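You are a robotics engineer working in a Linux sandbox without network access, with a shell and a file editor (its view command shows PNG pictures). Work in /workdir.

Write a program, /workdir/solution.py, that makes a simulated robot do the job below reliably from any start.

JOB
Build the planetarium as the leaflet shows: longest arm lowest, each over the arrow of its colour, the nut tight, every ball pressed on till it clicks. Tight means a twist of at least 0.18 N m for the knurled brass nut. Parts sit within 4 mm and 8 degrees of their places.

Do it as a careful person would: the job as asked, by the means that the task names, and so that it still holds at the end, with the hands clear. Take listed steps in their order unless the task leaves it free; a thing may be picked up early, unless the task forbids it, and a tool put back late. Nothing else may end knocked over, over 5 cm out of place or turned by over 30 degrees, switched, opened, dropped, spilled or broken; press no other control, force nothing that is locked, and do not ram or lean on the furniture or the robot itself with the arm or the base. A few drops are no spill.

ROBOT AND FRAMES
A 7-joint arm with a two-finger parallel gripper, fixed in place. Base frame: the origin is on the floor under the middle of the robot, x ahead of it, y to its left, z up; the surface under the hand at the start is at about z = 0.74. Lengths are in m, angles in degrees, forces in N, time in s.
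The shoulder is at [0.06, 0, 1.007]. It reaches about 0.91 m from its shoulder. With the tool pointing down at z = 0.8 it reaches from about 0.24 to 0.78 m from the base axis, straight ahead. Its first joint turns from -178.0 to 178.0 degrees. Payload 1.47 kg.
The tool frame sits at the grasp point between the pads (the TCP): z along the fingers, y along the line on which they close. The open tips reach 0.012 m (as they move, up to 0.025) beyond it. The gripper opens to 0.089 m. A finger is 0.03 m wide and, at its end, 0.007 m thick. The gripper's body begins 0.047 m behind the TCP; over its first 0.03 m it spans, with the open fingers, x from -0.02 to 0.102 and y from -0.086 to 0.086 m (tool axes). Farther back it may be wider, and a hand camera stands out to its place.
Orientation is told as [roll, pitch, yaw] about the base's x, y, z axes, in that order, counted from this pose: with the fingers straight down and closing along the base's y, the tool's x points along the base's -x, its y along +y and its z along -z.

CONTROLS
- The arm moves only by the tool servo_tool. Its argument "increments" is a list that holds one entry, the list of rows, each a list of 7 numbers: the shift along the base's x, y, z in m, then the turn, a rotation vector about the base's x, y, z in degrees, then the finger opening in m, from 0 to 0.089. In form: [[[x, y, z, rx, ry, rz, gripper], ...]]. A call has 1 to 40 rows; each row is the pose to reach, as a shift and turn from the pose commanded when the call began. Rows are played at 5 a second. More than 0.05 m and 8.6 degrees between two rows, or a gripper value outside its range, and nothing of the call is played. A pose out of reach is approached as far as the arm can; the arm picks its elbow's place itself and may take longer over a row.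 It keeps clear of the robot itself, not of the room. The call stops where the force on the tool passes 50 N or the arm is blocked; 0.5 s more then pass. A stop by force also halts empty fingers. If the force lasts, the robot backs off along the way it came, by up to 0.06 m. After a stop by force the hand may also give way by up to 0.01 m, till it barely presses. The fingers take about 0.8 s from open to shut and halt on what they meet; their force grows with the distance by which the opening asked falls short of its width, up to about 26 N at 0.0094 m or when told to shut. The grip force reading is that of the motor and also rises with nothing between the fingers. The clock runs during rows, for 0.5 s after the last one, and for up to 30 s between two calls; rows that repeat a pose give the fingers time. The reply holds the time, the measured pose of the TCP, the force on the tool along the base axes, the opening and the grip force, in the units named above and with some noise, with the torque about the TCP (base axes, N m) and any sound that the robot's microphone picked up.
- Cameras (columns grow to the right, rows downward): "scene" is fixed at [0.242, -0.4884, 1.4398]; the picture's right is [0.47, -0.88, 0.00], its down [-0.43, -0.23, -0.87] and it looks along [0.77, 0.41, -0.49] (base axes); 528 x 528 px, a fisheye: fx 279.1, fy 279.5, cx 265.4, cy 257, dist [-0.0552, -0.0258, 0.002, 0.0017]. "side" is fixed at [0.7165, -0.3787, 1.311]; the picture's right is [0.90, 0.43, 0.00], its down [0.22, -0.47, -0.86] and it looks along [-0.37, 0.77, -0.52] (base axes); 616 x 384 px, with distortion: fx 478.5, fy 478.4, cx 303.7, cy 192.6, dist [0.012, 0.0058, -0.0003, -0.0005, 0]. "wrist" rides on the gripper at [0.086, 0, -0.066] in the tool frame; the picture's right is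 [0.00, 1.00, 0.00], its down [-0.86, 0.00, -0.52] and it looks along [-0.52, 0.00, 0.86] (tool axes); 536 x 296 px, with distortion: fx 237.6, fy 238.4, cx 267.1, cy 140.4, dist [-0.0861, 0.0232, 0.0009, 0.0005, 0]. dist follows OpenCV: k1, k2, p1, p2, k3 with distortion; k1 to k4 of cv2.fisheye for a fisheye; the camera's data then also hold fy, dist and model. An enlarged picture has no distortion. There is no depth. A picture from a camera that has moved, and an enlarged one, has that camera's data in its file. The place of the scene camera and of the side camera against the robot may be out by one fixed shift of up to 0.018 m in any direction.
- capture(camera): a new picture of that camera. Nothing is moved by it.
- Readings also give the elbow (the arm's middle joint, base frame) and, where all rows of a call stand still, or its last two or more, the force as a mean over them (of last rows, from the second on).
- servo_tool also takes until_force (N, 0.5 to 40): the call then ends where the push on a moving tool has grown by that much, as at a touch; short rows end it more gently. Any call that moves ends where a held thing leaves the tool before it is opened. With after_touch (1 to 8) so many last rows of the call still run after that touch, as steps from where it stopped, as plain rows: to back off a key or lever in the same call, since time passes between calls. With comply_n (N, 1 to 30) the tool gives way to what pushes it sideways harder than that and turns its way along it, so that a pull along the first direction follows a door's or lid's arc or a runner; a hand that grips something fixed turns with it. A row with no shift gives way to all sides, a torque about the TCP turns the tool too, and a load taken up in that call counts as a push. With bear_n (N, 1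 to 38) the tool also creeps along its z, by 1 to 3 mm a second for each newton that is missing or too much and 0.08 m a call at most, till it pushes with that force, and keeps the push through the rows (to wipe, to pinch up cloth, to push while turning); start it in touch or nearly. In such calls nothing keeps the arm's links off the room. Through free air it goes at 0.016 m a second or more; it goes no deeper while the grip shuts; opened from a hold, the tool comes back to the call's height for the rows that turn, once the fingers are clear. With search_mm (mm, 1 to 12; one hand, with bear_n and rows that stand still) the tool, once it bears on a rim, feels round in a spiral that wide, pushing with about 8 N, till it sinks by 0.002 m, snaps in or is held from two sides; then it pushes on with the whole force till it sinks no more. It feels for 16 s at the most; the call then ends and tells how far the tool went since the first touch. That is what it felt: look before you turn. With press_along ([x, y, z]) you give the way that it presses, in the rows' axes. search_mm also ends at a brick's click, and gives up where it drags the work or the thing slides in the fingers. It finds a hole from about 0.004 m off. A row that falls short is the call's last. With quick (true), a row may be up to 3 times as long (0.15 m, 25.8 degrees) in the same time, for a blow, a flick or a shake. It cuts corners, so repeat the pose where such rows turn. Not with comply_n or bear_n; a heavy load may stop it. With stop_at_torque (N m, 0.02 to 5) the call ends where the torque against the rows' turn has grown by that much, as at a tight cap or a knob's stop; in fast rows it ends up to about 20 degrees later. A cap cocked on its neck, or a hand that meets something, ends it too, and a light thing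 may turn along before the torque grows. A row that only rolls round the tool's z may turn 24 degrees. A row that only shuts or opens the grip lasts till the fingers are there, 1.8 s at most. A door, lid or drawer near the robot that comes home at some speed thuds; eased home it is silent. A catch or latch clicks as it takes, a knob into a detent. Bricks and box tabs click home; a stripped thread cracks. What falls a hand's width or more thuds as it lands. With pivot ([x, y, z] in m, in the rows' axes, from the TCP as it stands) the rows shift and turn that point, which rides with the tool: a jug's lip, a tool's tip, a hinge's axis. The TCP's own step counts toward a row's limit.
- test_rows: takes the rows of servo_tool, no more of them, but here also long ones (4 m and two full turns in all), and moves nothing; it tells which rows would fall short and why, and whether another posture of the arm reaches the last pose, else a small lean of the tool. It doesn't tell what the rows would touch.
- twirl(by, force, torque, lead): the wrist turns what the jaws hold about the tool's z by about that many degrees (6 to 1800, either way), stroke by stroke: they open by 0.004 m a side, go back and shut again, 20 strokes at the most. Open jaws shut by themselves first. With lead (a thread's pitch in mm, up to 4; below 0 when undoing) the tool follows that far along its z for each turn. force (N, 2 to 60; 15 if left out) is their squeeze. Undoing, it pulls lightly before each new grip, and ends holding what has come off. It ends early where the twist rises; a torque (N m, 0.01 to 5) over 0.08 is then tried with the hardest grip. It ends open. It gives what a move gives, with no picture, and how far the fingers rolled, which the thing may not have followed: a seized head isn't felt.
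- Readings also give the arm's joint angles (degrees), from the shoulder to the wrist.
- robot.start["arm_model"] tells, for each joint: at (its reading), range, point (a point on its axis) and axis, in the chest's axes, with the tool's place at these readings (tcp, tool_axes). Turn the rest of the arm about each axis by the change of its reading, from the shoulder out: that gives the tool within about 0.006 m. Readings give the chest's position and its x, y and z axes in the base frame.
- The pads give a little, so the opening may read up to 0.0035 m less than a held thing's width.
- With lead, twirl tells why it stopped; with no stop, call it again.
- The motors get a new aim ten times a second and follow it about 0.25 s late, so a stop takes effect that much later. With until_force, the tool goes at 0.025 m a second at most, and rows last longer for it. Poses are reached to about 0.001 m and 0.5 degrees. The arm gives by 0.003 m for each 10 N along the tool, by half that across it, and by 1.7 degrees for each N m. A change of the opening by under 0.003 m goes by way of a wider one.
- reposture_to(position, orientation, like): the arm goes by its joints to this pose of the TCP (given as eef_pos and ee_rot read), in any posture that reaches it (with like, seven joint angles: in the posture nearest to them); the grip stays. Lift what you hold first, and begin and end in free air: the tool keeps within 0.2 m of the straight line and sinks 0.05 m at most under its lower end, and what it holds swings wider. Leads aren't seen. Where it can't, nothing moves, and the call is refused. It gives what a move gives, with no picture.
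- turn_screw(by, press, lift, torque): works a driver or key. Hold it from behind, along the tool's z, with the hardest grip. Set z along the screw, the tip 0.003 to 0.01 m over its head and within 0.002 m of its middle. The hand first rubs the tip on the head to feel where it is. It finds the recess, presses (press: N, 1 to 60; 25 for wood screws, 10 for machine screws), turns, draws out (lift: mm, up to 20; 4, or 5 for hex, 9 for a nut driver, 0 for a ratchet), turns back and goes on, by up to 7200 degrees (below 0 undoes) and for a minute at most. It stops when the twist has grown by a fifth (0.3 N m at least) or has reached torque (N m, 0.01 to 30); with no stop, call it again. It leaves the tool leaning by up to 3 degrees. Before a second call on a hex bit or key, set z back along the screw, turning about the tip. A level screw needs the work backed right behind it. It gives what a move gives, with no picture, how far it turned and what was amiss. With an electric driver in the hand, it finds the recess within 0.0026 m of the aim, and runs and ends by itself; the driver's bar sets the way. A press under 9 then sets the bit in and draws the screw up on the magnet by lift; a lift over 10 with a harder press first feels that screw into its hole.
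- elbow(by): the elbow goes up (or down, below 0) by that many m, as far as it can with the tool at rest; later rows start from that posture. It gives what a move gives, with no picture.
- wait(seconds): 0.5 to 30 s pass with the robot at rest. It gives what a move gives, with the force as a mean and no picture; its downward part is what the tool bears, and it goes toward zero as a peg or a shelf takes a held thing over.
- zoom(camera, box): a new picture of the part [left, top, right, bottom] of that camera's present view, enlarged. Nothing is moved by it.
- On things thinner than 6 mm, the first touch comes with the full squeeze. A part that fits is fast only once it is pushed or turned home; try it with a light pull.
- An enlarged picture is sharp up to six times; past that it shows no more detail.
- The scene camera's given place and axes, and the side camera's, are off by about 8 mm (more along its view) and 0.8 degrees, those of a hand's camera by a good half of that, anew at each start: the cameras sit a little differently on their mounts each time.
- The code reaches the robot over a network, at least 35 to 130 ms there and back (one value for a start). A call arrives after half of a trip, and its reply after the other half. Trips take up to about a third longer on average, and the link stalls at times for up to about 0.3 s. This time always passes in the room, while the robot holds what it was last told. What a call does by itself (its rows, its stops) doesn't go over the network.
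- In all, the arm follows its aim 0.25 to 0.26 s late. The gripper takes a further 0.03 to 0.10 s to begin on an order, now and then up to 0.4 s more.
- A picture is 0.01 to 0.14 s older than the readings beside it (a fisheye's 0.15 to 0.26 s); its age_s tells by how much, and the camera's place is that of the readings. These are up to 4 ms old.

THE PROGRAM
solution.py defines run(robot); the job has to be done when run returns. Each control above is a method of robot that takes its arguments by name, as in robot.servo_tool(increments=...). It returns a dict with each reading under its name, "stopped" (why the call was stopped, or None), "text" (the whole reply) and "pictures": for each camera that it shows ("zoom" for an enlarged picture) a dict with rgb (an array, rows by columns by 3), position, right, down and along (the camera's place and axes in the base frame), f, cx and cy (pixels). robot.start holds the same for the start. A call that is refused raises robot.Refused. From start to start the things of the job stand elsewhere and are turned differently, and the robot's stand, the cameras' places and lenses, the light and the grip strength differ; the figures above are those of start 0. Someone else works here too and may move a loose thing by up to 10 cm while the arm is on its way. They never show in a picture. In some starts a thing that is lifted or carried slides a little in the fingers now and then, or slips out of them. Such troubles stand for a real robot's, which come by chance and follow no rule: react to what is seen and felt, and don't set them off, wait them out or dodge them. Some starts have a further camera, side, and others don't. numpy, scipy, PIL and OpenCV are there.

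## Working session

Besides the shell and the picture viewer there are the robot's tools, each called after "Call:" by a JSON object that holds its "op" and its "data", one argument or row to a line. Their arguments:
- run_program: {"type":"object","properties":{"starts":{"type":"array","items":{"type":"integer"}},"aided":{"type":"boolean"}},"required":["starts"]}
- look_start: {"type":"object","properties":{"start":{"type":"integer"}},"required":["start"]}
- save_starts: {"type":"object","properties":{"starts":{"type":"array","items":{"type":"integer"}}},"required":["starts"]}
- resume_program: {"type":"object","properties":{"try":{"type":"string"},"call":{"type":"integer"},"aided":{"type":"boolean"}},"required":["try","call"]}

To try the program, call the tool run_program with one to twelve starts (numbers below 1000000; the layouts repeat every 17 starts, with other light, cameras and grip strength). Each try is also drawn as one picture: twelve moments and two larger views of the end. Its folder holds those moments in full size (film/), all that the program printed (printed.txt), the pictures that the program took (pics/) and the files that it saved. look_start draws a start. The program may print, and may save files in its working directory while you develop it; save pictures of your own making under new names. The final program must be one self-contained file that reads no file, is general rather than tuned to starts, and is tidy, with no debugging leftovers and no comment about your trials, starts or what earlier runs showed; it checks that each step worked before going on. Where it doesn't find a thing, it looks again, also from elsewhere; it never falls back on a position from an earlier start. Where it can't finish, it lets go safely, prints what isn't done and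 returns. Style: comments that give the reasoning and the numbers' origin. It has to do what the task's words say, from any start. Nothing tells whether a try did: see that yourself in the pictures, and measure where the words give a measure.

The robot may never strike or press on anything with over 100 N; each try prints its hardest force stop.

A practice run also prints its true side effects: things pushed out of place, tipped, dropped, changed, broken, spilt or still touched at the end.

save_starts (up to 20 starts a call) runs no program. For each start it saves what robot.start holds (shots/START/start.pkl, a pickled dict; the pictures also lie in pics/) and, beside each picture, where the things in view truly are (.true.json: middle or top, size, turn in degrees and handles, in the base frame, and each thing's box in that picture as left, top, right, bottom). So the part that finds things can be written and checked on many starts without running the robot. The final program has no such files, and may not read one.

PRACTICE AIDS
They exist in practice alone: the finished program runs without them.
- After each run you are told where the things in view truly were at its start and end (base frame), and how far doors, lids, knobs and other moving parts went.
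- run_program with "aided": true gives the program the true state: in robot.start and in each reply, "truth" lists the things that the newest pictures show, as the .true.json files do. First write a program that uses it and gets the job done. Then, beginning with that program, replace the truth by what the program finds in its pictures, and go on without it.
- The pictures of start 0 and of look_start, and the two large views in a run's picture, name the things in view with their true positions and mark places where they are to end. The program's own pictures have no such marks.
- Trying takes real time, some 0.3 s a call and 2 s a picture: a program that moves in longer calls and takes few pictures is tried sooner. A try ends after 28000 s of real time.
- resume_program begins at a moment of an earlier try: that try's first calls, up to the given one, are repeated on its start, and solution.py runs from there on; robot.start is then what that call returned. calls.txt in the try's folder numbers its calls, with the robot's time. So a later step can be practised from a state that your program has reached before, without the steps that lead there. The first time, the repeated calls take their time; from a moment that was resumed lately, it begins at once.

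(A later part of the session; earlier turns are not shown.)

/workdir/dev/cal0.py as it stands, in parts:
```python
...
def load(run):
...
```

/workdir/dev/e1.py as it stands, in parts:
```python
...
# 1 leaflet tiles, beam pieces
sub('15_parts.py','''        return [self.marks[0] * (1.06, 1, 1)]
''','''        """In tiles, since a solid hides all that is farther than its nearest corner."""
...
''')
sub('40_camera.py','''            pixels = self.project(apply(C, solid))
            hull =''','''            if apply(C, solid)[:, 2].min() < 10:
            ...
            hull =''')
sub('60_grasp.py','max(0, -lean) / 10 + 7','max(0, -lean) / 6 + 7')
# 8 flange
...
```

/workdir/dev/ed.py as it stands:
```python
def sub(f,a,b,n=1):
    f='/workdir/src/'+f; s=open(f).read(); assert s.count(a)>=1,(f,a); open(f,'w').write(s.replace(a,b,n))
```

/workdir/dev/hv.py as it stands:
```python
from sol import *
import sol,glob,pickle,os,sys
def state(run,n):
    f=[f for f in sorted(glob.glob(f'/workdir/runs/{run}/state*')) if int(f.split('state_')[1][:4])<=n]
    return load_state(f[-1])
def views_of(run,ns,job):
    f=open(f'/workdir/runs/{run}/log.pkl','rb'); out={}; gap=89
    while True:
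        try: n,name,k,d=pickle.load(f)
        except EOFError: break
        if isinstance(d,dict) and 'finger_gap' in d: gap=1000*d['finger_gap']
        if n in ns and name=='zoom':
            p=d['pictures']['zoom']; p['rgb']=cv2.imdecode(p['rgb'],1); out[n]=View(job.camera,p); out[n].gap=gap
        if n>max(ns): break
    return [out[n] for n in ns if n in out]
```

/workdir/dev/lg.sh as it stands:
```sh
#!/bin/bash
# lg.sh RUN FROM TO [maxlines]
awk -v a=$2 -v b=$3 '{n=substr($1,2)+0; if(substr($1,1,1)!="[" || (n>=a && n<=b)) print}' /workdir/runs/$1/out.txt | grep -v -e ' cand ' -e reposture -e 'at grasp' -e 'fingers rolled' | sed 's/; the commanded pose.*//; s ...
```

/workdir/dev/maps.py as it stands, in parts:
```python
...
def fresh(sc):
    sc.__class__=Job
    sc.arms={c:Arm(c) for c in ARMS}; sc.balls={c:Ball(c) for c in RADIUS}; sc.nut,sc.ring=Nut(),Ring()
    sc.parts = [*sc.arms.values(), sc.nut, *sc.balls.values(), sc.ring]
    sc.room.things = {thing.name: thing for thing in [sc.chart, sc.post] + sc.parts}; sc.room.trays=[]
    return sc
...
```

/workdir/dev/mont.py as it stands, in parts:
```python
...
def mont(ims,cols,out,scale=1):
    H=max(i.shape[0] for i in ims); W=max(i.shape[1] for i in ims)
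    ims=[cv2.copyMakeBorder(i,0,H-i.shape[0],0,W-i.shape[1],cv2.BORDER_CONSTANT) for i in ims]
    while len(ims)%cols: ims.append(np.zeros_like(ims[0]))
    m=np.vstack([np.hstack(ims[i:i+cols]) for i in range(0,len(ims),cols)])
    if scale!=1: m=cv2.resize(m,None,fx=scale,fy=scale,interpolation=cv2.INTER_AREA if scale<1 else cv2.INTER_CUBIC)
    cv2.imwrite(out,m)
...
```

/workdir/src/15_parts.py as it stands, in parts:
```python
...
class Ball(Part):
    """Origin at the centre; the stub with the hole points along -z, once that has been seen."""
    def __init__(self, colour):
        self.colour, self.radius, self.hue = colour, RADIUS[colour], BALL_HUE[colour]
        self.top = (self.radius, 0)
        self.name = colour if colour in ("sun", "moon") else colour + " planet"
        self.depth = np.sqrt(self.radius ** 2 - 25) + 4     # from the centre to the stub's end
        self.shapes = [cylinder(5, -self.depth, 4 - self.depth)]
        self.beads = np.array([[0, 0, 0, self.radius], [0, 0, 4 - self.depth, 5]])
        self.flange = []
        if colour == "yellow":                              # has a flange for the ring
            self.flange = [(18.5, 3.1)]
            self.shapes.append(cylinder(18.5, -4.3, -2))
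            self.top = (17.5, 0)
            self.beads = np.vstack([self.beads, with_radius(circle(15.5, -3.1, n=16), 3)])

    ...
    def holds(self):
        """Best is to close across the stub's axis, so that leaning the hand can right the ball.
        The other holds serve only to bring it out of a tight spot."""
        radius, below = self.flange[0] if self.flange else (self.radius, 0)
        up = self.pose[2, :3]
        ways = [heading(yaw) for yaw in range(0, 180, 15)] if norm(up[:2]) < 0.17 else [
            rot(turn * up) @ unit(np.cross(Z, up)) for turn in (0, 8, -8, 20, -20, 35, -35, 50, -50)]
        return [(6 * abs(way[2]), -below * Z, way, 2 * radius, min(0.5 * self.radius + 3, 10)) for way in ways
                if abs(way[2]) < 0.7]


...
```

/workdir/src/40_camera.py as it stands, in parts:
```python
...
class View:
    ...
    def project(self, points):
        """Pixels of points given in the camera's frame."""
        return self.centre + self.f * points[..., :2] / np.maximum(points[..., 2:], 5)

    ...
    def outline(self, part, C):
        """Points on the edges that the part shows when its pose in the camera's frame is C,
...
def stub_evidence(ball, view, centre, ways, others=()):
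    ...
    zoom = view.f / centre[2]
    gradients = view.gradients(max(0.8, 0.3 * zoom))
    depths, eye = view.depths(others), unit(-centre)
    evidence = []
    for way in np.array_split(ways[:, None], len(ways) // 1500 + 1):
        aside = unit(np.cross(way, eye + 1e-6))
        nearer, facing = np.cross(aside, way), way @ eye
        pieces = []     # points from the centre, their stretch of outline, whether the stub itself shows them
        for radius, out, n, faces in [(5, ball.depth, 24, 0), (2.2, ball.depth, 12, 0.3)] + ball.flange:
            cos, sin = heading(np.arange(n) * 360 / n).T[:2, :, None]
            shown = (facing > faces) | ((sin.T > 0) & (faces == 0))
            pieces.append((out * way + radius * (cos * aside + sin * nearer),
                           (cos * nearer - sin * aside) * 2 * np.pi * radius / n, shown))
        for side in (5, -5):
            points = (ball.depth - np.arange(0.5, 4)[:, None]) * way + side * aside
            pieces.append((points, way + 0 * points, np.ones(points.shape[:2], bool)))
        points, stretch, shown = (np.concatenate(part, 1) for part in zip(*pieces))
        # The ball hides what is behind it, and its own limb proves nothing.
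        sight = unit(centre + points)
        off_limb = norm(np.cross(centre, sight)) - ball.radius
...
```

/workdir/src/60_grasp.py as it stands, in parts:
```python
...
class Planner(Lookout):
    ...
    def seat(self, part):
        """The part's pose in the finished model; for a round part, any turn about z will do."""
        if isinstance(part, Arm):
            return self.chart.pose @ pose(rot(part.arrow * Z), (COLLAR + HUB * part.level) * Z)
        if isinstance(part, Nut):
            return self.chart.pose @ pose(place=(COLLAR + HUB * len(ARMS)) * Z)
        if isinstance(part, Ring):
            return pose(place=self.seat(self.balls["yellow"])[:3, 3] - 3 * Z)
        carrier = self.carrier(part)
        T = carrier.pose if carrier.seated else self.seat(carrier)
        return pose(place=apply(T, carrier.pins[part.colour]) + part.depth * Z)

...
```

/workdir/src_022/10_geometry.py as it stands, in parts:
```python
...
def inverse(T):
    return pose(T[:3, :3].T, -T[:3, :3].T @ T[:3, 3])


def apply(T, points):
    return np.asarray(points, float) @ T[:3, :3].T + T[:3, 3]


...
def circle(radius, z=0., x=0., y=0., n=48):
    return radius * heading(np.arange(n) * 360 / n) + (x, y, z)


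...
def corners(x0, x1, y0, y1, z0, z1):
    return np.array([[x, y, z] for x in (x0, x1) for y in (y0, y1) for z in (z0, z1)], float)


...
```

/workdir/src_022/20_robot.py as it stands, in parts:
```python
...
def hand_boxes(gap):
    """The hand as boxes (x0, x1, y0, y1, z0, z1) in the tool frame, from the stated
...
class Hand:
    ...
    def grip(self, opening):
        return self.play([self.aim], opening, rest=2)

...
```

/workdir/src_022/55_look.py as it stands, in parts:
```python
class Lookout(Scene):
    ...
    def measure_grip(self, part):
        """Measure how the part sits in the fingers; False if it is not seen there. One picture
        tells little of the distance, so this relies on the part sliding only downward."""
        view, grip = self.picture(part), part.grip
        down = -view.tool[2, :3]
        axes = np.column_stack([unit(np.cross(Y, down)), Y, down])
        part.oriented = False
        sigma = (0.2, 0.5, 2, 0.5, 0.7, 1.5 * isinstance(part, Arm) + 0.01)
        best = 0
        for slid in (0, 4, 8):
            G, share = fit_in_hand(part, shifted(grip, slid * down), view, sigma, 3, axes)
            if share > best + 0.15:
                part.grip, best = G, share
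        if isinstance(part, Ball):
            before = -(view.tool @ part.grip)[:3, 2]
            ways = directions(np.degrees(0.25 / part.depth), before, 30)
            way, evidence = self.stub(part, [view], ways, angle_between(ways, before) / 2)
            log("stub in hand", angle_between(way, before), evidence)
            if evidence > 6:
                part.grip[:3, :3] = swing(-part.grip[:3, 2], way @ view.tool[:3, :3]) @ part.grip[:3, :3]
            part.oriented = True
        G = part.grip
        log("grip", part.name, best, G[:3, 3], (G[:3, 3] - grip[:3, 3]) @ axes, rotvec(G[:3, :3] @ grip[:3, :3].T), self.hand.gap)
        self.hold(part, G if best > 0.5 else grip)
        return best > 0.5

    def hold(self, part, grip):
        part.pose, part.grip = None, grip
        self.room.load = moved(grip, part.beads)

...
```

```bash
cd /workdir/dev; cat > e2.py <<'EOF'
from ed import sub
sub('15_parts.py','''        self.flange = []
        if colour == "yellow":                              # has a flange for the ring
            self.flange = [(18.5, 3.1)]
''','''        # Circles round the stub's axis: radius, how far out, and whether their face looks out or back.
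        self.rims = [(5, self.depth, 1), (2.2, self.depth, 1)]
        self.girth = self.radius, 0                         # the widest place, and how far below the centre
        if colour == "yellow":                              # has a flange for the ring
            self.rims += [(18.5, 4.3, 1), (18.5, 2, -1)]
            self.girth = 18.5, 3.1
''')
sub('15_parts.py','self.flange[0] if self.flange else (self.radius, 0)','self.girth')
sub('40_camera.py','''        for radius, out, n, faces in [(5, ball.depth, 24, 0), (2.2, ball.depth, 12, 0.3)] + ball.flange:
''','''        for radius, out, side in ball.rims:
            n = int(3 * radius + 8)
''')
sub('40_camera.py','''            shown = (facing > faces) | ((sin.T > 0) & (faces == 0))
''','''            # Of a face that is turned away, the near half of the rim shows, and nothing of the hole.
            shown = (side * facing > 0.3 * (radius < 3)) | ((sin.T > 0) & (radius > 3))
''')
sub('60_grasp.py','[:3, 3] - 3 * Z)','[:3, 3] - 1.7 * Z)')
sub('55_look.py','''        self.hold(part, G if best > 0.5 else grip)
        return best > 0.5
''','''        seen = best > (0.35 if part.top[0] < 10 else 0.5)       # the pads' shadow swallows much of a small ball
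        self.hold(part, G if seen else grip)
        return seen
''')
EOF
python3 e2.py; cd ..; python3 build.py offline; grep -n "yellow planet" runs/022_start*/out.txt | grep -e "grip yellow" -e TROUBLE | cut -c1-170 | head -30; grep -h -B1 "grip moon" runs/022_start*/out.txt | cut -c1-150
```

```text
runs/022_start36/out.txt:455:[661 1206s] grip yellow planet 0.87 [ 8.85  0.01 11.37] [0.11 0.01 0.22] [-0.84  7.62  0.31] 36.7
runs/022_start36/out.txt:463:[668 1217s] TROUBLE yellow planet it did not click
runs/022_start36/out.txt:465:[672 1221s] grip yellow planet 0.86 [ 8.96 -0.   11.4 ] [ 0.09 -0.02  0.08] [ 0.21  0.18 -0.11] 36.7
runs/022_start36/out.txt:474:[679 1233s] TROUBLE yellow planet it did not click
runs/022_start36/out.txt:476:[683 1237s] grip yellow planet 0.88 [ 9.01 -0.03 11.35] [ 0.07 -0.02 -0.02] [ 0.25  0.43 -0.14] 36.7
runs/022_start36/out.txt:484:[695 1254s] TROUBLE yellow planet it did not click
runs/022_start36/out.txt:486:[697 1256s] grip yellow planet 0.87 [ 9.07 -0.   11.29] [ 0.08  0.03 -0.02] [-0.29  0.83  0.15] 36.7
runs/022_start36/out.txt:502:[725 1313s] grip yellow planet 0.9 [ 4.64  0.02 11.81] [0.1  0.02 1.78] [ 0.39  7.11 -0.15] 36.6
runs/022_start36/out.txt:509:[732 1328s] TROUBLE yellow planet it did not click
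runs/022_start36/out.txt:511:[736 1332s] grip yellow planet 0.88 [ 4.68 -0.   11.81] [ 0.04 -0.02  0.02] [ 0.27  0.42 -0.14] 36.6
runs/022_start36/out.txt:519:[745 1346s] TROUBLE yellow planet it did not click
runs/022_start36/out.txt:521:[749 1350s] grip yellow planet 0.89 [ 4.7  -0.01 11.77] [ 0.03 -0.   -0.02] [-0.86  0.15  0.45] 36.6
runs/022_start36/out.txt:529:[761 1366s] TROUBLE yellow planet it did not click
runs/022_start36/out.txt:531:[763 1368s] grip yellow planet 0.9 [ 4.74  0.01 11.75] [ 0.05  0.02 -0.01] [-0.2  -0.19  0.11] 36.6
runs/022_start36/out.txt:549:[793 1426s] grip yellow planet 0.94 [-1.6  -0.06 11.49] [ 0.08 -0.06 -0.15] [-2.28  7.52  0.87] 36.5
runs/022_start36/out.txt:558:[806 1449s] TROUBLE yellow planet it did not click
runs/022_start36/out.txt:560:[810 1453s] grip yellow planet 0.87 [-1.9  -0.14 10.88] [ 0.02 -0.08 -0.68] [  0.71 -18.14   0.43] 36.5
runs/022_start36/out.txt:564:[815 1457s] grip yellow planet 0.86 [-1.86 -0.08 10.92] [0.03 0.06 0.05] [ 0.77 -0.03 -0.13] 36.5
runs/022_start49/out.txt:142:[146 194s] grip yellow planet 0.67 [-0.66 -0.01 10.26] [-0.03 -0.01  0.36] [-1.99 -0.07 -0.  ] 36.7
runs/022_start49/out.txt:565:[756 1409s] grip yellow planet 0.94 [ 3.77  0.12 10.3 ] [ 0.1   0.12 -0.34] [ 2.01  7.12 -0.75] 36.4
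runs/022_start49/out.txt:573:[763 1420s] TROUBLE yellow planet it did not click
runs/022_start49/out.txt:575:[767 1425s] grip yellow planet 0.89 [ 3.73  0.   10.23] [ 0.   -0.11 -0.07] [-0.39  3.79  0.35] 36.4
[565 1052s] stub in hand 1.21 -5.67
[565 1052s] grip moon 0.75 [ 9.95  0.05 23.43] [0.   0.05 3.48] [-0.  0.  0.] 12.4
--
[598 1072s] stub in hand 0.7 4.21
[598 1072s] grip moon 0.82 [ 8.82  0.12 20.39] [-0.02  0.12 -2.05] [-0.  0.  0.] 12.4
--
[627 1155s] stub in hand 1.21 0.99
[627 1155s] grip moon 0.52 [-10.78   0.23  21.91] [ 0.    0.23 -0.96] [-0. -0.  0.] 12.3
--
[641 1180s] stub in hand 1.21 -5.43
[641 1180s] grip moon 0.5 [-10.27   0.25  22.37] [-0.    0.02  0.69] [-0.  0.  0.] 12.3
--
[645 1184s] stub in hand 0.7 -5.2
[645 1184s] grip moon 0.48 [-10.29   0.29  22.34] [0.   0.06 0.65] [-0. -0.  0.] 12.3
--
[647 1186s] stub in hand 0.7 -5.3
[647 1186s] grip moon 0.45 [-10.29   0.26  22.35] [0.   0.03 0.66] [-0. -0.  0.] 12.3
--
[672 1263s] stub in hand 0.7 -2.09
[672 1263s] grip moon 0.86 [10.72  0.24 21.86] [0.01 0.24 1.87] [ 0. -0. -0.] 12.5
```

```bash
cd /workdir/dev; cat > t_y.py <<'EOF'
from hv import *
for run,n in (('022_start36',661),('022_start36',725),('022_start36',793),('022_start49',756),('022_start36',641),('022_start36',627),('022_start49',565)):
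    j=state(run,n-1)
    part=[p for p in j.parts if p.grip is not None]
    if not part: print('none',run,n); continue
    part=part[0]; fresh=Ball(part.colour); part.__dict__.update({k:v for k,v in fresh.__dict__.items()})
    for b in j.balls.values(): b.__dict__.update(Ball(b.colour).__dict__)
    v=views_of(run,[n],j)
    if not v: print('noview',run,n); continue
    j.picture=lambda p,v=v[0]:v
    j.measure_grip(part)
EOF
python3 t_y.py
```

```text
[0 0s] stub in hand 1.49 25.58
[0 0s] grip yellow planet 0.87 [ 8.85  0.01 11.37] [0.11 0.01 0.22] [-1.23  0.71  0.46] 36.7
[0 0s] stub in hand 0.3 26.95
[0 0s] grip yellow planet 0.9 [ 4.64  0.02 11.81] [0.1  0.02 1.78] [-0.2   0.21  0.07] 36.6
[0 0s] stub in hand 1.91 21.94
[0 0s] grip yellow planet 0.94 [-1.6  -0.06 11.49] [ 0.08 -0.06 -0.15] [-1.78  0.18  0.66] 36.5
[0 0s] stub in hand 1.66 24.3
[0 0s] grip yellow planet 0.94 [ 3.77  0.12 10.3 ] [ 0.1   0.12 -0.34] [ 0.98  1.29 -0.36] 36.4
none 022_start36 641
noview 022_start36 627
none 022_start49 565
```

```bash
cd /workdir/dev; cat pics.py; ./lg.sh 022_start36 555 612 60 150; ./lg.sh 022_start49 618 682 60 150
```

```text
"""pics.py cols scale RUN:call[,call] ... : the program's zoom pictures by call number"""
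from sol import *
from mont import mont
import sys
ims=[]
for a in sys.argv[3:]:
    run,ns=a.split(':'); ns=list(map(int,ns.split(',')))
    f=open(f'/workdir/runs/{run}/log.pkl','rb'); import pickle
    while True:
        try: n,name,k,d=pickle.load(f)
        except EOFError: break
        if n in ns and name=='zoom':
            im=cv2.imdecode(d['pictures']['zoom']['rgb'],1)[...,::-1]; im=(255*(im/255.)**.8).astype(np.uint8).copy()
            cv2.putText(im,run[9:]+' '+str(n),(3,16),0,.6,(0,255,255),1); ims.append(im)
        if n>max(ns): break
mont(ims,int(sys.argv[1]),'/workdir/v/a.png',float(sys.argv[2]))
[556 1037s] lower [0.13 0.76 -1.49] [-0.03 0.31 0.09]
[560 1042s] shut 12.4 [-0.16 0.17 0.15]
[565 1052s] stub in hand 1.21 -5.67
[565 1052s] grip moon 0.75 [9.95 0.05 23.43] [0. 0.05 3.48] [-0. 0. 0.] 12.4
[566 1052s] chart 0.99 [631.93 -10.09 740.25] [0.01 0.09 0.] [0. -0. -0.01]
[567 1052s] arm green arm 0.95 [-0.2 -0.08 0.02] [0.01 -0.11 -0.06] pin [-0.15 0.26 0.16]
[569 1056s] over seat [-0.3 -0.11 10.01] 0.25
[570 1060s] heard: snap
[570 1060s] lower [-0.1 -0.11 3.51] [0.7 0.22 4.22]
[573 1064s] chart 0.99 [631.72 -10.27 740.25] [-0.22 -0.18 -0.] [-0. -0. -0.02]
[574 1064s] check moon 1.0 [0.15 0.29 -0.05] [0.22 0.02 0.]
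[578 1068s] review []
[579 1068s] confirm blue planet 1.0 [450.1 -262.52 761.3] [0.42 0.15 0.85] [-0. -0. 0.]
[582 1072s] orient blue planet 1.0 spare -0.35 tilt 0.89 10.46 evidence 5.44
[582 1072s] plan blue planet True 0.78 0.42 25.0 39.0 42 [0. -0. 15.91] lean -20.0
[585 1086s] confirm blue planet 0.99 [449.31 -262.92 761.15] [-0.74 -0.42 -0.33] [-0.01 0. 0.]
[585 1086s] confirm blue planet 0.79 [449.92 -262.63 761.65] [0.61 0.29 0.5] [-0.01 -0.01 0.]
[588 1091s] lower [1.37 0.45 -0.7] [-0.3 -0.29 -0.06]
[590 1093s] shut 23.6 [-0.02 0.09 0.15]
[594 1101s] stub in hand 0.37 7.28
[594 1101s] grip blue planet 0.94 [-0.09 0.13 15.83] [0.02 0.13 0.31] [-0.3 -0.2 0.11] 23.6
[595 1101s] chart 1.0 [631.81 -10.43 740.25] [0.09 -0.16 -0.] [-0. -0. -0.2]
[596 1101s] arm blue arm 0.96 [0.24 0.02 0.07] [-0.03 0.02 1.15] pin [2.32 1.93 0.02]
[601 1108s] over seat [-0.05 -0.22 10.24] 0.36
[602 1110s] heard: snap stopped in row 12: force
[602 1110s] lower [-0.45 -0.32 8.24] [0.6 -0.2 0.3]
[605 1114s] chart 0.96 [631.59 -10.74 740.25] [-0.21 -0.31 -0.] [-0. -0. 0.35]
[606 1114s] check blue planet 0.98 [-1.18 -0.81 1.05] [-0.11 0.05 -0.]
[610 1119s] review []
[611 1119s] confirm teal planet 0.99 [404.2 -113.55 754.48] [0.63 -0.11 -0.44] [0. 0. 0.]
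[618 1138s] confirm moon 0.99 [464.41 270.99 752.9] [-0.47 -0.05 0.37] [-0. -0.01 0.]
[618 1138s] confirm moon 0.9 [464.7 271.03 752.64] [0.3 0.04 -0.26] [-0.01 -0. 0.]
[620 1142s] lower [-0.11 0.63 0.13] [-0.14 0.51 -0.03]
[622 1144s] shut 12.8 [-0.17 0.04 -0.04]
[627 1155s] stub in hand 1.21 0.99
[627 1155s] grip moon 0.52 [-10.78 0.23 21.91] [0. 0.23 -0.96] [-0. -0. 0.] 12.3
[628 1155s] chart 1.0 [526.12 38.06 740.18] [-0.13 0.11 -0.02] [0. -0. 0.09]
[629 1155s] arm green arm 0.95 [0.17 -0.12 -0.12] [0. -0.11 -0.15] pin [-0.31 -0.17 0.01]
[633 1161s] over seat [0. -0.34 10.35] 0.49
[634 1163s] stopped in row 9: force
[634 1163s] lower [0.6 -1.04 12.95] [0.4 0.9 2.5]
[635 1171s] rubbed [-0.91 1.55 -5.08] [-5.1 3.4 3.3]
[636 1174s] lower [1. 0. 4.7] [-6.79 2.37 11.86]
[637 1175s] TROUBLE moon it did not click
[641 1180s] stub in hand 1.21 -5.43
[641 1180s] grip moon 0.5 [-10.27 0.25 22.37] [-0. 0.02 0.69] [-0. 0. 0.] 12.3
[641 1180s] TROUBLE moon it is not seen in the hand
[645 1184s] stub in hand 0.7 -5.2
[645 1184s] grip moon 0.48 [-10.29 0.29 22.34] [0. 0.06 0.65] [-0. -0. 0.] 12.3
[645 1184s] TROUBLE moon it is not seen in the hand
[647 1186s] stub in hand 0.7 -5.3
[647 1186s] grip moon 0.45 [-10.29 0.26 22.35] [0. 0.03 0.66] [-0. -0. 0.] 12.3
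[647 1186s] parking [464.77 271.26 746.27] 1.01 6.19 11.61 38.34
[647 1186s] parking [464.77 271.26 746.27] 1.01 6.19 11.45 38.34
[647 1186s] parking [464.77 313.26 746.27] 1.09 6.19 11.54 38.34
[647 1186s] parking [464.77 313.26 746.27] 1.09 6.19 11.44 38.34
[647 1186s] parking [506.77 292.26 746.27] 1.12 6.19 11.45 38.34
[647 1186s] parking [506.77 292.26 746.27] 1.12 6.19 11.29 38.34
[647 1186s] parking [422.77 313.26 746.27] 1.16 6.19 11.78 38.34
[647 1186s] parking [422.77 313.26 746.27] 1.16 6.19 11.72 38.34
[652 1226s] stopped in row 10: force
[652 1226s] lower [-0.08 0.24 0.63] [-0.98 -0.09 1.76]
[657 1232s] review []
[658 1232s] confirm moon 0.69 [509.34 297.34 753.64] [2.67 4.78 0.27] [-0. 0. 0.]
[661 1236s] orient moon 0.84 spare -0.02 tilt 9.68 -50.32 evidence 4.29
[661 1236s] plan moon True 5.48 1.51 13.0 27.0 42 [10. 0. 19.75] lean -20.0
[664 1249s] confirm moon 0.98 [509.37 297.59 754.32] [-0.14 0.08 -0.08] [-0.01 -0. -0.]
[664 1249s] confirm moon 0.92 [509.48 297.63 754.46] [0.12 0.04 0.14] [-0. -0. 0.]
[666 1252s] lower [0. 0.19 0.36] [0.25 0.1 0.05]
[667 1254s] shut 12.5 [-0.01 -0.02 0.]
[672 1263s] stub in hand 0.7 -2.09
[672 1263s] grip moon 0.86 [10.72 0.24 21.86] [0.01 0.24 1.87] [0. -0. -0.] 12.5
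[673 1263s] chart 0.98 [526.24 37.52 740.17] [0.13 -0.54 -0.] [-0. 0. 0.11]
[674 1263s] arm green arm 0.95 [0.04 0.02 -0.02] [-0.04 -0.05 0.43] pin [0.59 0.22 0.02]
[675 1265s] over seat [-0.14 -0.29 9.93] 0.35
[676 1270s] heard: snap
[676 1270s] lower [0.56 0.31 3.13] [-0.85 1.91 5.11]
[679 1273s] chart 0.97 [526.11 37.5 740.17] [-0.14 -0.02 -0.] [-0. -0. -0.08]
[680 1273s] check moon 0.94 [0.28 0.26 0.17] [0.02 -0.13 0.]
```

```bash
cd /workdir/dev; python3 pics.py 2 1 022_start36:565,598 022_start49:627,641,672
```

```text
(no output)
```

View /workdir/v/a.png

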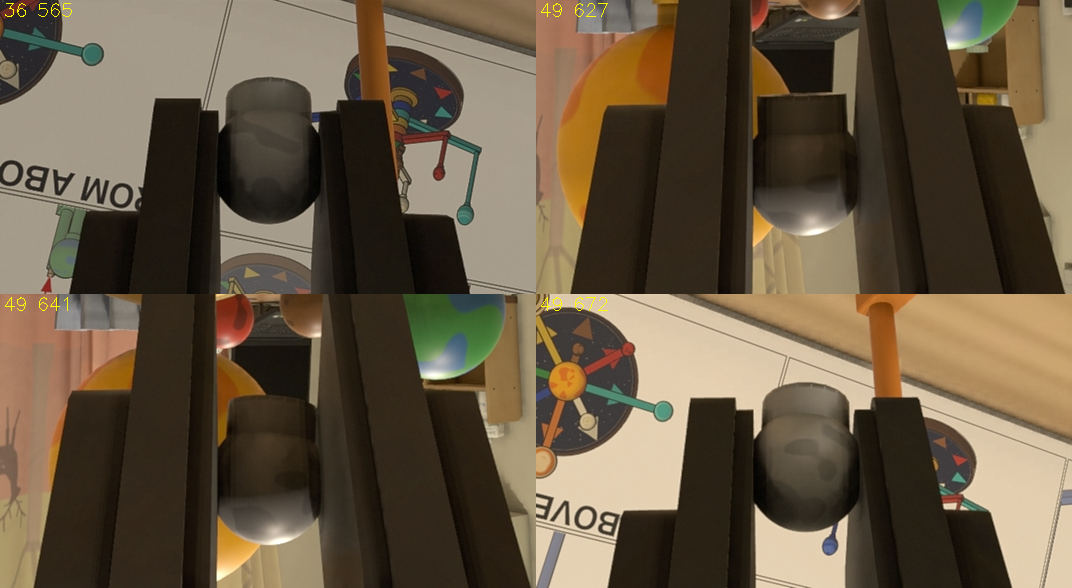

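```bash
cd /workdir; python3 - <<'EOF'
import json,glob
seen={}
for f in sorted(glob.glob('shots/*/pics/*.true.json'))[:12]:
    d=json.load(open(f))
    d=d if isinstance(d,list) else d.get('things',d)
    for t in (d if isinstance(d,list) else d.values()):
        seen.setdefault(t.get('name'),[]).append(t)
for k,v in seen.items(): print(k,[x.get('size') for x in v[:3]], [x.get('middle',x.get('top'))[2] for x in v[:3]])
EOF
grep -h -B1 "grip .* planet\|grip sun" runs/022_start{36,49}/out.txt | grep -v '^--' | paste - - | awk '{print $10,$11,"ev",$7,"ang",$6, $0}' | sed 's/\[[0-9]* [0-9]*s\] stub.*grip//' | cut -c1-140 | grep -v yellow
```

```text
grip sun ev 4.78 ang 0.21  sun 0.91 [-0.13 -0.02 13.35] [-0.07 -0.02  0.1 ] [-0. -0.  0.] 44.4
grip red ev 6.92 ang 0.86  red planet 0.95 [ 5.05  0.11 17.45] [-0.02  0.11 -0.3 ] [ 0.41 -0.74 -0.15] 16.3
grip green ev 8.01 ang 0.41  green planet 0.87 [ 5.31  0.09 16.45] [ 0.01  0.09 -0.02] [-0.37 -0.1   0.14] 20.0
grip white ev 5.24 ang 0.43  white planet 1.0 [ 5.52  0.09 17.05] [0.01 0.09 0.13] [ 0.  0. -0.] 20.1
grip brown ev 7.98 ang 0.56  brown planet 1.0 [ 5.17  0.13 19.65] [ 0.01  0.13 -0.24] [-0.52  0.11  0.19] 15.2
grip blue ev 7.28 ang 0.37  blue planet 0.94 [-0.09  0.13 15.83] [0.02 0.13 0.31] [-0.3  -0.2   0.11] 23.6
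grip teal ev 6.33 ang 0.36  teal planet 0.99 [-0.66  0.08 16.41] [-0.08  0.08  1.09] [-0.01  0.36  0.01] 23.9
grip orange ev -0.13 ang 0.26  orange planet 0.99 [-0.16  0.16 13.94] [0.04 0.16 0.44] [-0. -0.  0.] 36.2
grip orange ev 9.79 ang 2.22  orange planet 0.91 [-10.49   0.11  15.11] [0.12 0.11 0.96] [-0.33 -2.19 -0.09] 37.8
grip orange ev 8.62 ang 3.23  orange planet 0.79 [-4.74  0.15 14.25] [0.05 0.15 0.02] [ 0.18 -3.2  -0.35] 36.1
grip orange ev 5.07 ang 0.44  orange planet 0.86 [-0.66  0.12 14.95] [-0.14  0.12  0.02] [-0.  0.  0.] 36.5
grip blue ev 3.53 ang 0.37  blue planet 0.82 [-5.    0.21 22.  ] [0.15 0.21 0.47] [0. 0. 0.] 23.7
grip sun ev 3.87 ang 0.36  sun 0.89 [ 0.5  -0.01 13.11] [ 0.1  -0.01 -0.02] [ 0. -0. -0.] 45.7
grip red ev 8.57 ang 0.5  red planet 0.71 [-10.55   0.09  19.77] [-0.02  0.09  0.05] [ 0.35 -0.22 -0.28] 17.3
grip green ev 3.1 ang 0.72  green planet 0.98 [-10.06   0.09  18.23] [-0.01  0.09 -0.02] [ 0. -0. -0.] 21.3
grip white ev 4.91 ang 1.3  white planet 0.97 [ 5.58  0.04 17.4 ] [0.01 0.04 0.17] [-0. -0.  0.] 20.1
grip brown ev 6.11 ang 0.56  brown planet 0.88 [-0.07  0.1  19.16] [ 0.02  0.1  -0.04] [ 0.53  0.16 -0.09] 14.8
grip blue ev 6.99 ang 0.83  blue planet 0.98 [-9.98  0.1  16.6 ] [-0.03  0.1  -0.15] [ 0.67 -0.25 -0.41] 24.1
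grip teal ev 6.8 ang 0.62  teal planet 0.99 [-0.16  0.1  15.32] [-0.    0.1  -0.21] [ 0.58 -0.07 -0.21] 24.0
grip orange ev 4.97 ang 0.44  orange planet 0.88 [-0.01  0.03 13.97] [ 0.07  0.03 -0.16] [-0. -0.  0.] 36.3Traceback (most recent call last):
  File "<stdin>", line 8, in <module>
TypeError: 'NoneType' object is not subscriptable
```

```bash
cd /workdir; f=$(ls shots/*/pics/*.true.json | head -1); head -c 900 $f; echo; python3 - <<'EOF'
import json,glob
seen={}
for f in sorted(glob.glob('shots/*/pics/*scene.true.json'))[:12]:
    d=json.load(open(f))
    d=d if isinstance(d,list) else d.get('things',d)
    for t in (d if isinstance(d,list) else d.values()):
        seen.setdefault(t.get('name'),[]).append(t)
for k,v in seen.items(): print(k,[{a:b for a,b in x.items() if a not in('name','box')} for x in v[:1]])
EOF
```

```text
{"time_s": 0.0, "things": [{"name": "star chart base", "centre": [0.371, 0.442, 0.809], "size": [0.18, 0.18, 0.139], "yaw": -45.0, "tilt": 0, "foot_top_z": [0.74, 0.879], "box": [52, 314, 97, 368]}, {"name": "blue planet arm", "centre": [0.373, 0.644, 0.793], "size": [0.165, 0.028, 0.107], "yaw": -45.0, "tilt": 0, "foot_top_z": [0.739, 0.847], "box": [43, 300, 72, 331]}, {"name": "teal planet arm", "centre": [0.243, 0.335, 0.787], "size": [0.15, 0.028, 0.095], "yaw": -27.0, "tilt": 0, "foot_top_z": [0.739, 0.835], "box": [42, 343, 86, 393]}, {"name": "yellow planet arm", "centre": [0.184, 0.633, 0.787], "size": [0.135, 0.028, 0.082], "yaw": 161.0, "tilt": 0, "foot_top_z": [0.745, 0.829], "box": [15, 325, 46, 358]}, {"name": "flat planet ring", "centre": [0.611, 0.179, 0.758], "size": [0.056, 0.056, 0.004], "yaw": -45.0, "tilt": 0, "foot_top_z": [0.756, 0.76], "box": [143, 329, 158, 342]}
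star chart base [{'centre': [0.371, 0.442, 0.809], 'size': [0.18, 0.18, 0.139], 'yaw': -45.0, 'tilt': 0, 'foot_top_z': [0.74, 0.879]}]
blue planet arm [{'centre': [0.373, 0.644, 0.793], 'size': [0.165, 0.028, 0.107], 'yaw': -45.0, 'tilt': 0, 'foot_top_z': [0.739, 0.847]}]
teal planet arm [{'centre': [0.243, 0.335, 0.787], 'size': [0.15, 0.028, 0.095], 'yaw': -27.0, 'tilt': 0, 'foot_top_z': [0.739, 0.835]}]
yellow planet arm [{'centre': [0.184, 0.633, 0.787], 'size': [0.135, 0.028, 0.082], 'yaw': 161.0, 'tilt': 0, 'foot_top_z': [0.745, 0.829]}]
flat planet ring [{'centre': [0.611, 0.179, 0.758], 'size': [0.056, 0.056, 0.004], 'yaw': -45.0, 'tilt': 0, 'foot_top_z': [0.756, 0.76]}]
orange planet arm [{'centre': [0.253, 0.516, 0.775], 'size': [0.12, 0.028, 0.07], 'yaw': 64.0, 'tilt': 0, 'foot_top_z': [0.739, 0.811]}]
red planet arm [{'centre': [-0.013, 0.776, 0.769], 'size': [0.105, 0.028, 0.058], 'yaw': 91.0, 'tilt': 0, 'foot_top_z': [0.739, 0.799]}]
green planet arm [{'centre': [0.056, 0.681, 0.771], 'size': [0.09, 0.048, 0.05], 'yaw': -150.0, 'tilt': 1, 'foot_top_z': [0.745, 0.796]}]
white planet arm [{'centre': [0.013, 0.551, 0.763], 'size': [0.075, 0.028, 0.034], 'yaw': -48.0, 'tilt': 1, 'foot_top_z': [0.745, 0.78]}]
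brown planet arm [{'centre': [-0.126, 0.667, 0.751], 'size': [0.06, 0.028, 0.022], 'yaw': -28.0, 'tilt': 0, 'foot_top_z': [0.74, 0.762]}]
blue planet [{'centre': [0.559, 0.254, 0.76], 'size': [0.024, 0.023, 0.028], 'yaw': -45.0, 'tilt': 0, 'foot_top_z': [0.746, 0.774]}]
teal planet [{'centre': [0.74, 0.177, 0.754], 'size': [0.025, 0.024, 0.029], 'yaw': -107.0, 'tilt': 0, 'foot_top_z': [0.74, 0.769]}]
yellow planet [{'centre': [0.735, 0.268, 0.757], 'size': [0.037, 0.037, 0.035], 'yaw': -165.0, 'tilt': 0, 'foot_top_z': [0.74, 0.775]}]
orange planet [{'centre': [0.466, 0.323, 0.76], 'size': [0.037, 0.035, 0.041], 'yaw': 9.0, 'tilt': 0, 'foot_top_z': [0.74, 0.781]}]
red planet [{'centre': [0.385, 0.139, 0.75], 'size': [0.017, 0.017, 0.02], 'yaw': -20.0, 'tilt': 0, 'foot_top_z': [0.74, 0.76]}]
green planet [{'centre': [0.51, 0.355, 0.752], 'size': [0.021, 0.02, 0.025], 'yaw': -102.0, 'tilt': 0, 'foot_top_z': [0.74, 0.765]}]
```

```bash
cd /workdir; python3 - <<'EOF'
import json,glob,collections
seen=collections.defaultdict(list)
for f in sorted(glob.glob('shots/*/pics/*.true.json')):
    for t in json.load(open(f))['things']: seen[t['name']].append(t)
for k,v in seen.items():
    if 'arm' not in k: print(k,collections.Counter(tuple(x['size']) for x in v if x.get('tilt',0)<3).most_common(2))
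EOF
grep -h -A1 "over seat" runs/022_start{36,49,44,45}/out.txt >/dev/null; for r in 36 49; do grep -e "  lower" -e " check " runs/022_start$r/out.txt | grep -B1 "check" | grep -v '^--' | paste - - | grep -v " arm " | sed 's/  */ /g' | cut -c1-140; done
```

```text
star chart base [((0.18, 0.18, 0.139), 51)]
flat planet ring [((0.056, 0.056, 0.004), 51)]
blue planet [((0.024, 0.023, 0.028), 39)]
teal planet [((0.025, 0.024, 0.029), 45)]
yellow planet [((0.037, 0.037, 0.035), 45)]
orange planet [((0.037, 0.035, 0.041), 48)]
red planet [((0.017, 0.017, 0.02), 45)]
green planet [((0.021, 0.02, 0.025), 48)]
[406 804s] lower [0. 0.03 6.75] [0.2 0.3 0.7]	[410 807s] check sun 0.97 [ 0. 0.08 -0.04] [0.24 0.12 0. ]
[433 856s] lower [0.33 0.29 6.57] [0.4 0.9 0.4]	[437 859s] check red planet 1.0 [ 0.7 0.74 -0.66] [0.17 0.09 0. ]
[466 900s] lower [-0.08 -0.07 7.06] [ 0.1 -0.2 0.2]	[470 903s] check green planet 1.0 [-0.67 0.29 -0.26] [ 0.09 0.06 -0. ]
[498 948s] lower [-0.47 -0.56 6.58] [ 0.1 -0.3 -0.2]	[502 951s] check white planet 0.98 [-0.13 -0.14 -0.44] [-0.03 -0.14 -0. ]
[535 1001s] lower [ 0.8 -0.27 7.25] [-3.1 1.1 2.3]	[539 1004s] check brown planet 0.94 [-0.13 0.07 0.08] [-0.12 0. 0. ]
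[570 1060s] lower [-0.1 -0.11 3.51] [0.7 0.22 4.22]	[574 1064s] check moon 1.0 [ 0.15 0.29 -0.05] [0.22 0.02 0. ]
[602 1110s] lower [-0.45 -0.32 8.24] [ 0.6 -0.2 0.3]	[606 1114s] check blue planet 0.98 [-1.18 -0.81 1.05] [-0.11 0.05 -0. ]
[635 1162s] lower [ 0.09 -0.14 6.97] [-0.1 -0.2 -0.4]	[639 1166s] check teal planet 1.0 [-0.84 -0.62 -0.32] [-0.09 0.02 0. ]
[822 1466s] lower [ 0.69 -0.08 7.45] [0.5 0.6 1. ]	[826 1469s] check yellow planet 0.88 [-0.35 0.26 -0.01] [ 1.04 -1.73 0. ]
[950 1740s] lower [0.04 0.21 6.5 ] [1.5 0.8 1.5]	[954 1743s] check orange planet 0.89 [-0.09 -0.43 -0.2 ] [-0.19 -0.08 0. ]
[976 1774s] lower [-0. -0.18 3.23] [ 0.4 -0.6 0. ]	[980 1777s] check ring 0.93 [0.29 0.15 2.05] [-0.26 -0.08 -0. ]
[444 811s] lower [0.16 0.25 6.64] [-0.7 -0.4 -0.1]	[448 814s] check sun 0.97 [-0.14 -0.1 -0.18] [0.05 0.03 0. ]
[478 866s] lower [-0.37 -1.22 6.55] [-1.1 -3.1 1.7]	[482 869s] check red planet 1.0 [-0.68 -1.41 -0.45] [-0.15 0.17 0. ]
[514 930s] lower [0.35 0.03 7.08] [-0.1 -0.6 1.3]	[518 933s] check green planet 0.99 [0.44 0.31 0.3 ] [0.11 0.01 0. ]
[545 981s] lower [-0.06 -0.58 6.05] [ 0.3 -0.6 -0.5]	[549 984s] check white planet 0.96 [-0.16 -0.1 -0.51] [-0.06 -0.06 0. ]
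[573 1033s] lower [-0.02 0.15 7.32] [ 0.3 -0.3 0.2]	[577 1036s] check brown planet 0.92 [-0.47 0.16 0.72] [-0.38 0.14 0. ]
[676 1270s] lower [0.56 0.31 3.13] [-0.85 1.91 5.11]	[680 1273s] check moon 0.94 [0.28 0.26 0.17] [ 0.02 -0.13 0. ]
[706 1324s] lower [-0.23 0.2 6.88] [-0.5 0.3 -0.3]	[710 1328s] check blue planet 0.97 [-0.15 0.15 -0.15] [ 0. -0.27 -0. ]
[732 1372s] lower [ 1.14 -0.38 7.18] [ 0.3 -0.3 0.2]	[736 1375s] check teal planet 0.98 [0.24 0.16 0.11] [-0.07 0.07 -0. ]
[777 1438s] lower [-0.4 0.3 8.7] [1.5 0.1 1.2]	[781 1441s] check yellow planet 0.87 [0.38 0.15 0.14] [-0.98 -2.92 -0. ]
[805 1479s] lower [0.49 0.41 6.22] [0.2 1.2 0.7]	[809 1482s] check orange planet 0.95 [ 0.4 0.25 -0.72] [-0.07 0.01 -0. ]
[828 1512s] lower [ 0.36 -0.19 2.71] [0.8 0.3 0.1]	[832 1515s] check ring 0.98 [ 0.44 -0.36 1.6 ] [-0.09 0.35 0. ]
```

```bash
cd /workdir/dev; cat > t_m.py <<'EOF'
from hv import *
from mont import mont
ims=[]
for run,n in (('022_start36',565),('022_start49',627),('022_start49',672)):
    j=state(run,n-1)
    part=[p for p in j.parts if p.grip is not None][0]
    for b in j.balls.values(): b.__dict__.update(Ball(b.colour).__dict__)
    v=views_of(run,[n],j)[0]
    G0=part.grip.copy(); print(G0[:3,3])
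    j.picture=lambda p,v=v:v
    j.measure_grip(part)
    im=(255*(v.rgb[...,::-1]/255.)**.6).astype(np.uint8).copy()
    for G,c in ((G0,(0,255,0)),(part.grip,(0,0,255))):
        C=inverse(j.camera.mount)@G
        p,nn=v.outline(part,C)
        for u in v.project(apply(C,p)): cv2.circle(im,tuple(int(x) for x in u.round()),1,c,-1)
    for box in hand_boxes(v.gap)[:2]:
        h=cv2.convexHull(v.project(apply(inverse(j.camera.mount),corners(*box))).round().astype(np.int32)); cv2.polylines(im,[h],True,(255,255,0),1)
    ims.append(im)
mont(ims,2,'/workdir/v/a.png',1.3)
EOF
python3 t_m.py
```

```text
[ 8.75  0.   20.17]
[0 0s] stub in hand 1.21 -5.54
[0 0s] grip moon 0.75 [ 9.95  0.05 23.43] [0.   0.05 3.48] [-0.  0.  0.] 12.4
[-10.06   0.    22.55]
[0 0s] stub in hand 2.72 1.82
[0 0s] grip moon 0.52 [-10.78   0.23  21.91] [ 0.    0.23 -0.96] [-0. -0.  0.] 12.8
[10.07  0.   20.1 ]
[0 0s] stub in hand 0.7 -2.23
[0 0s] grip moon 0.86 [10.72  0.24 21.86] [0.01 0.24 1.87] [ 0. -0. -0.] 12.5
```

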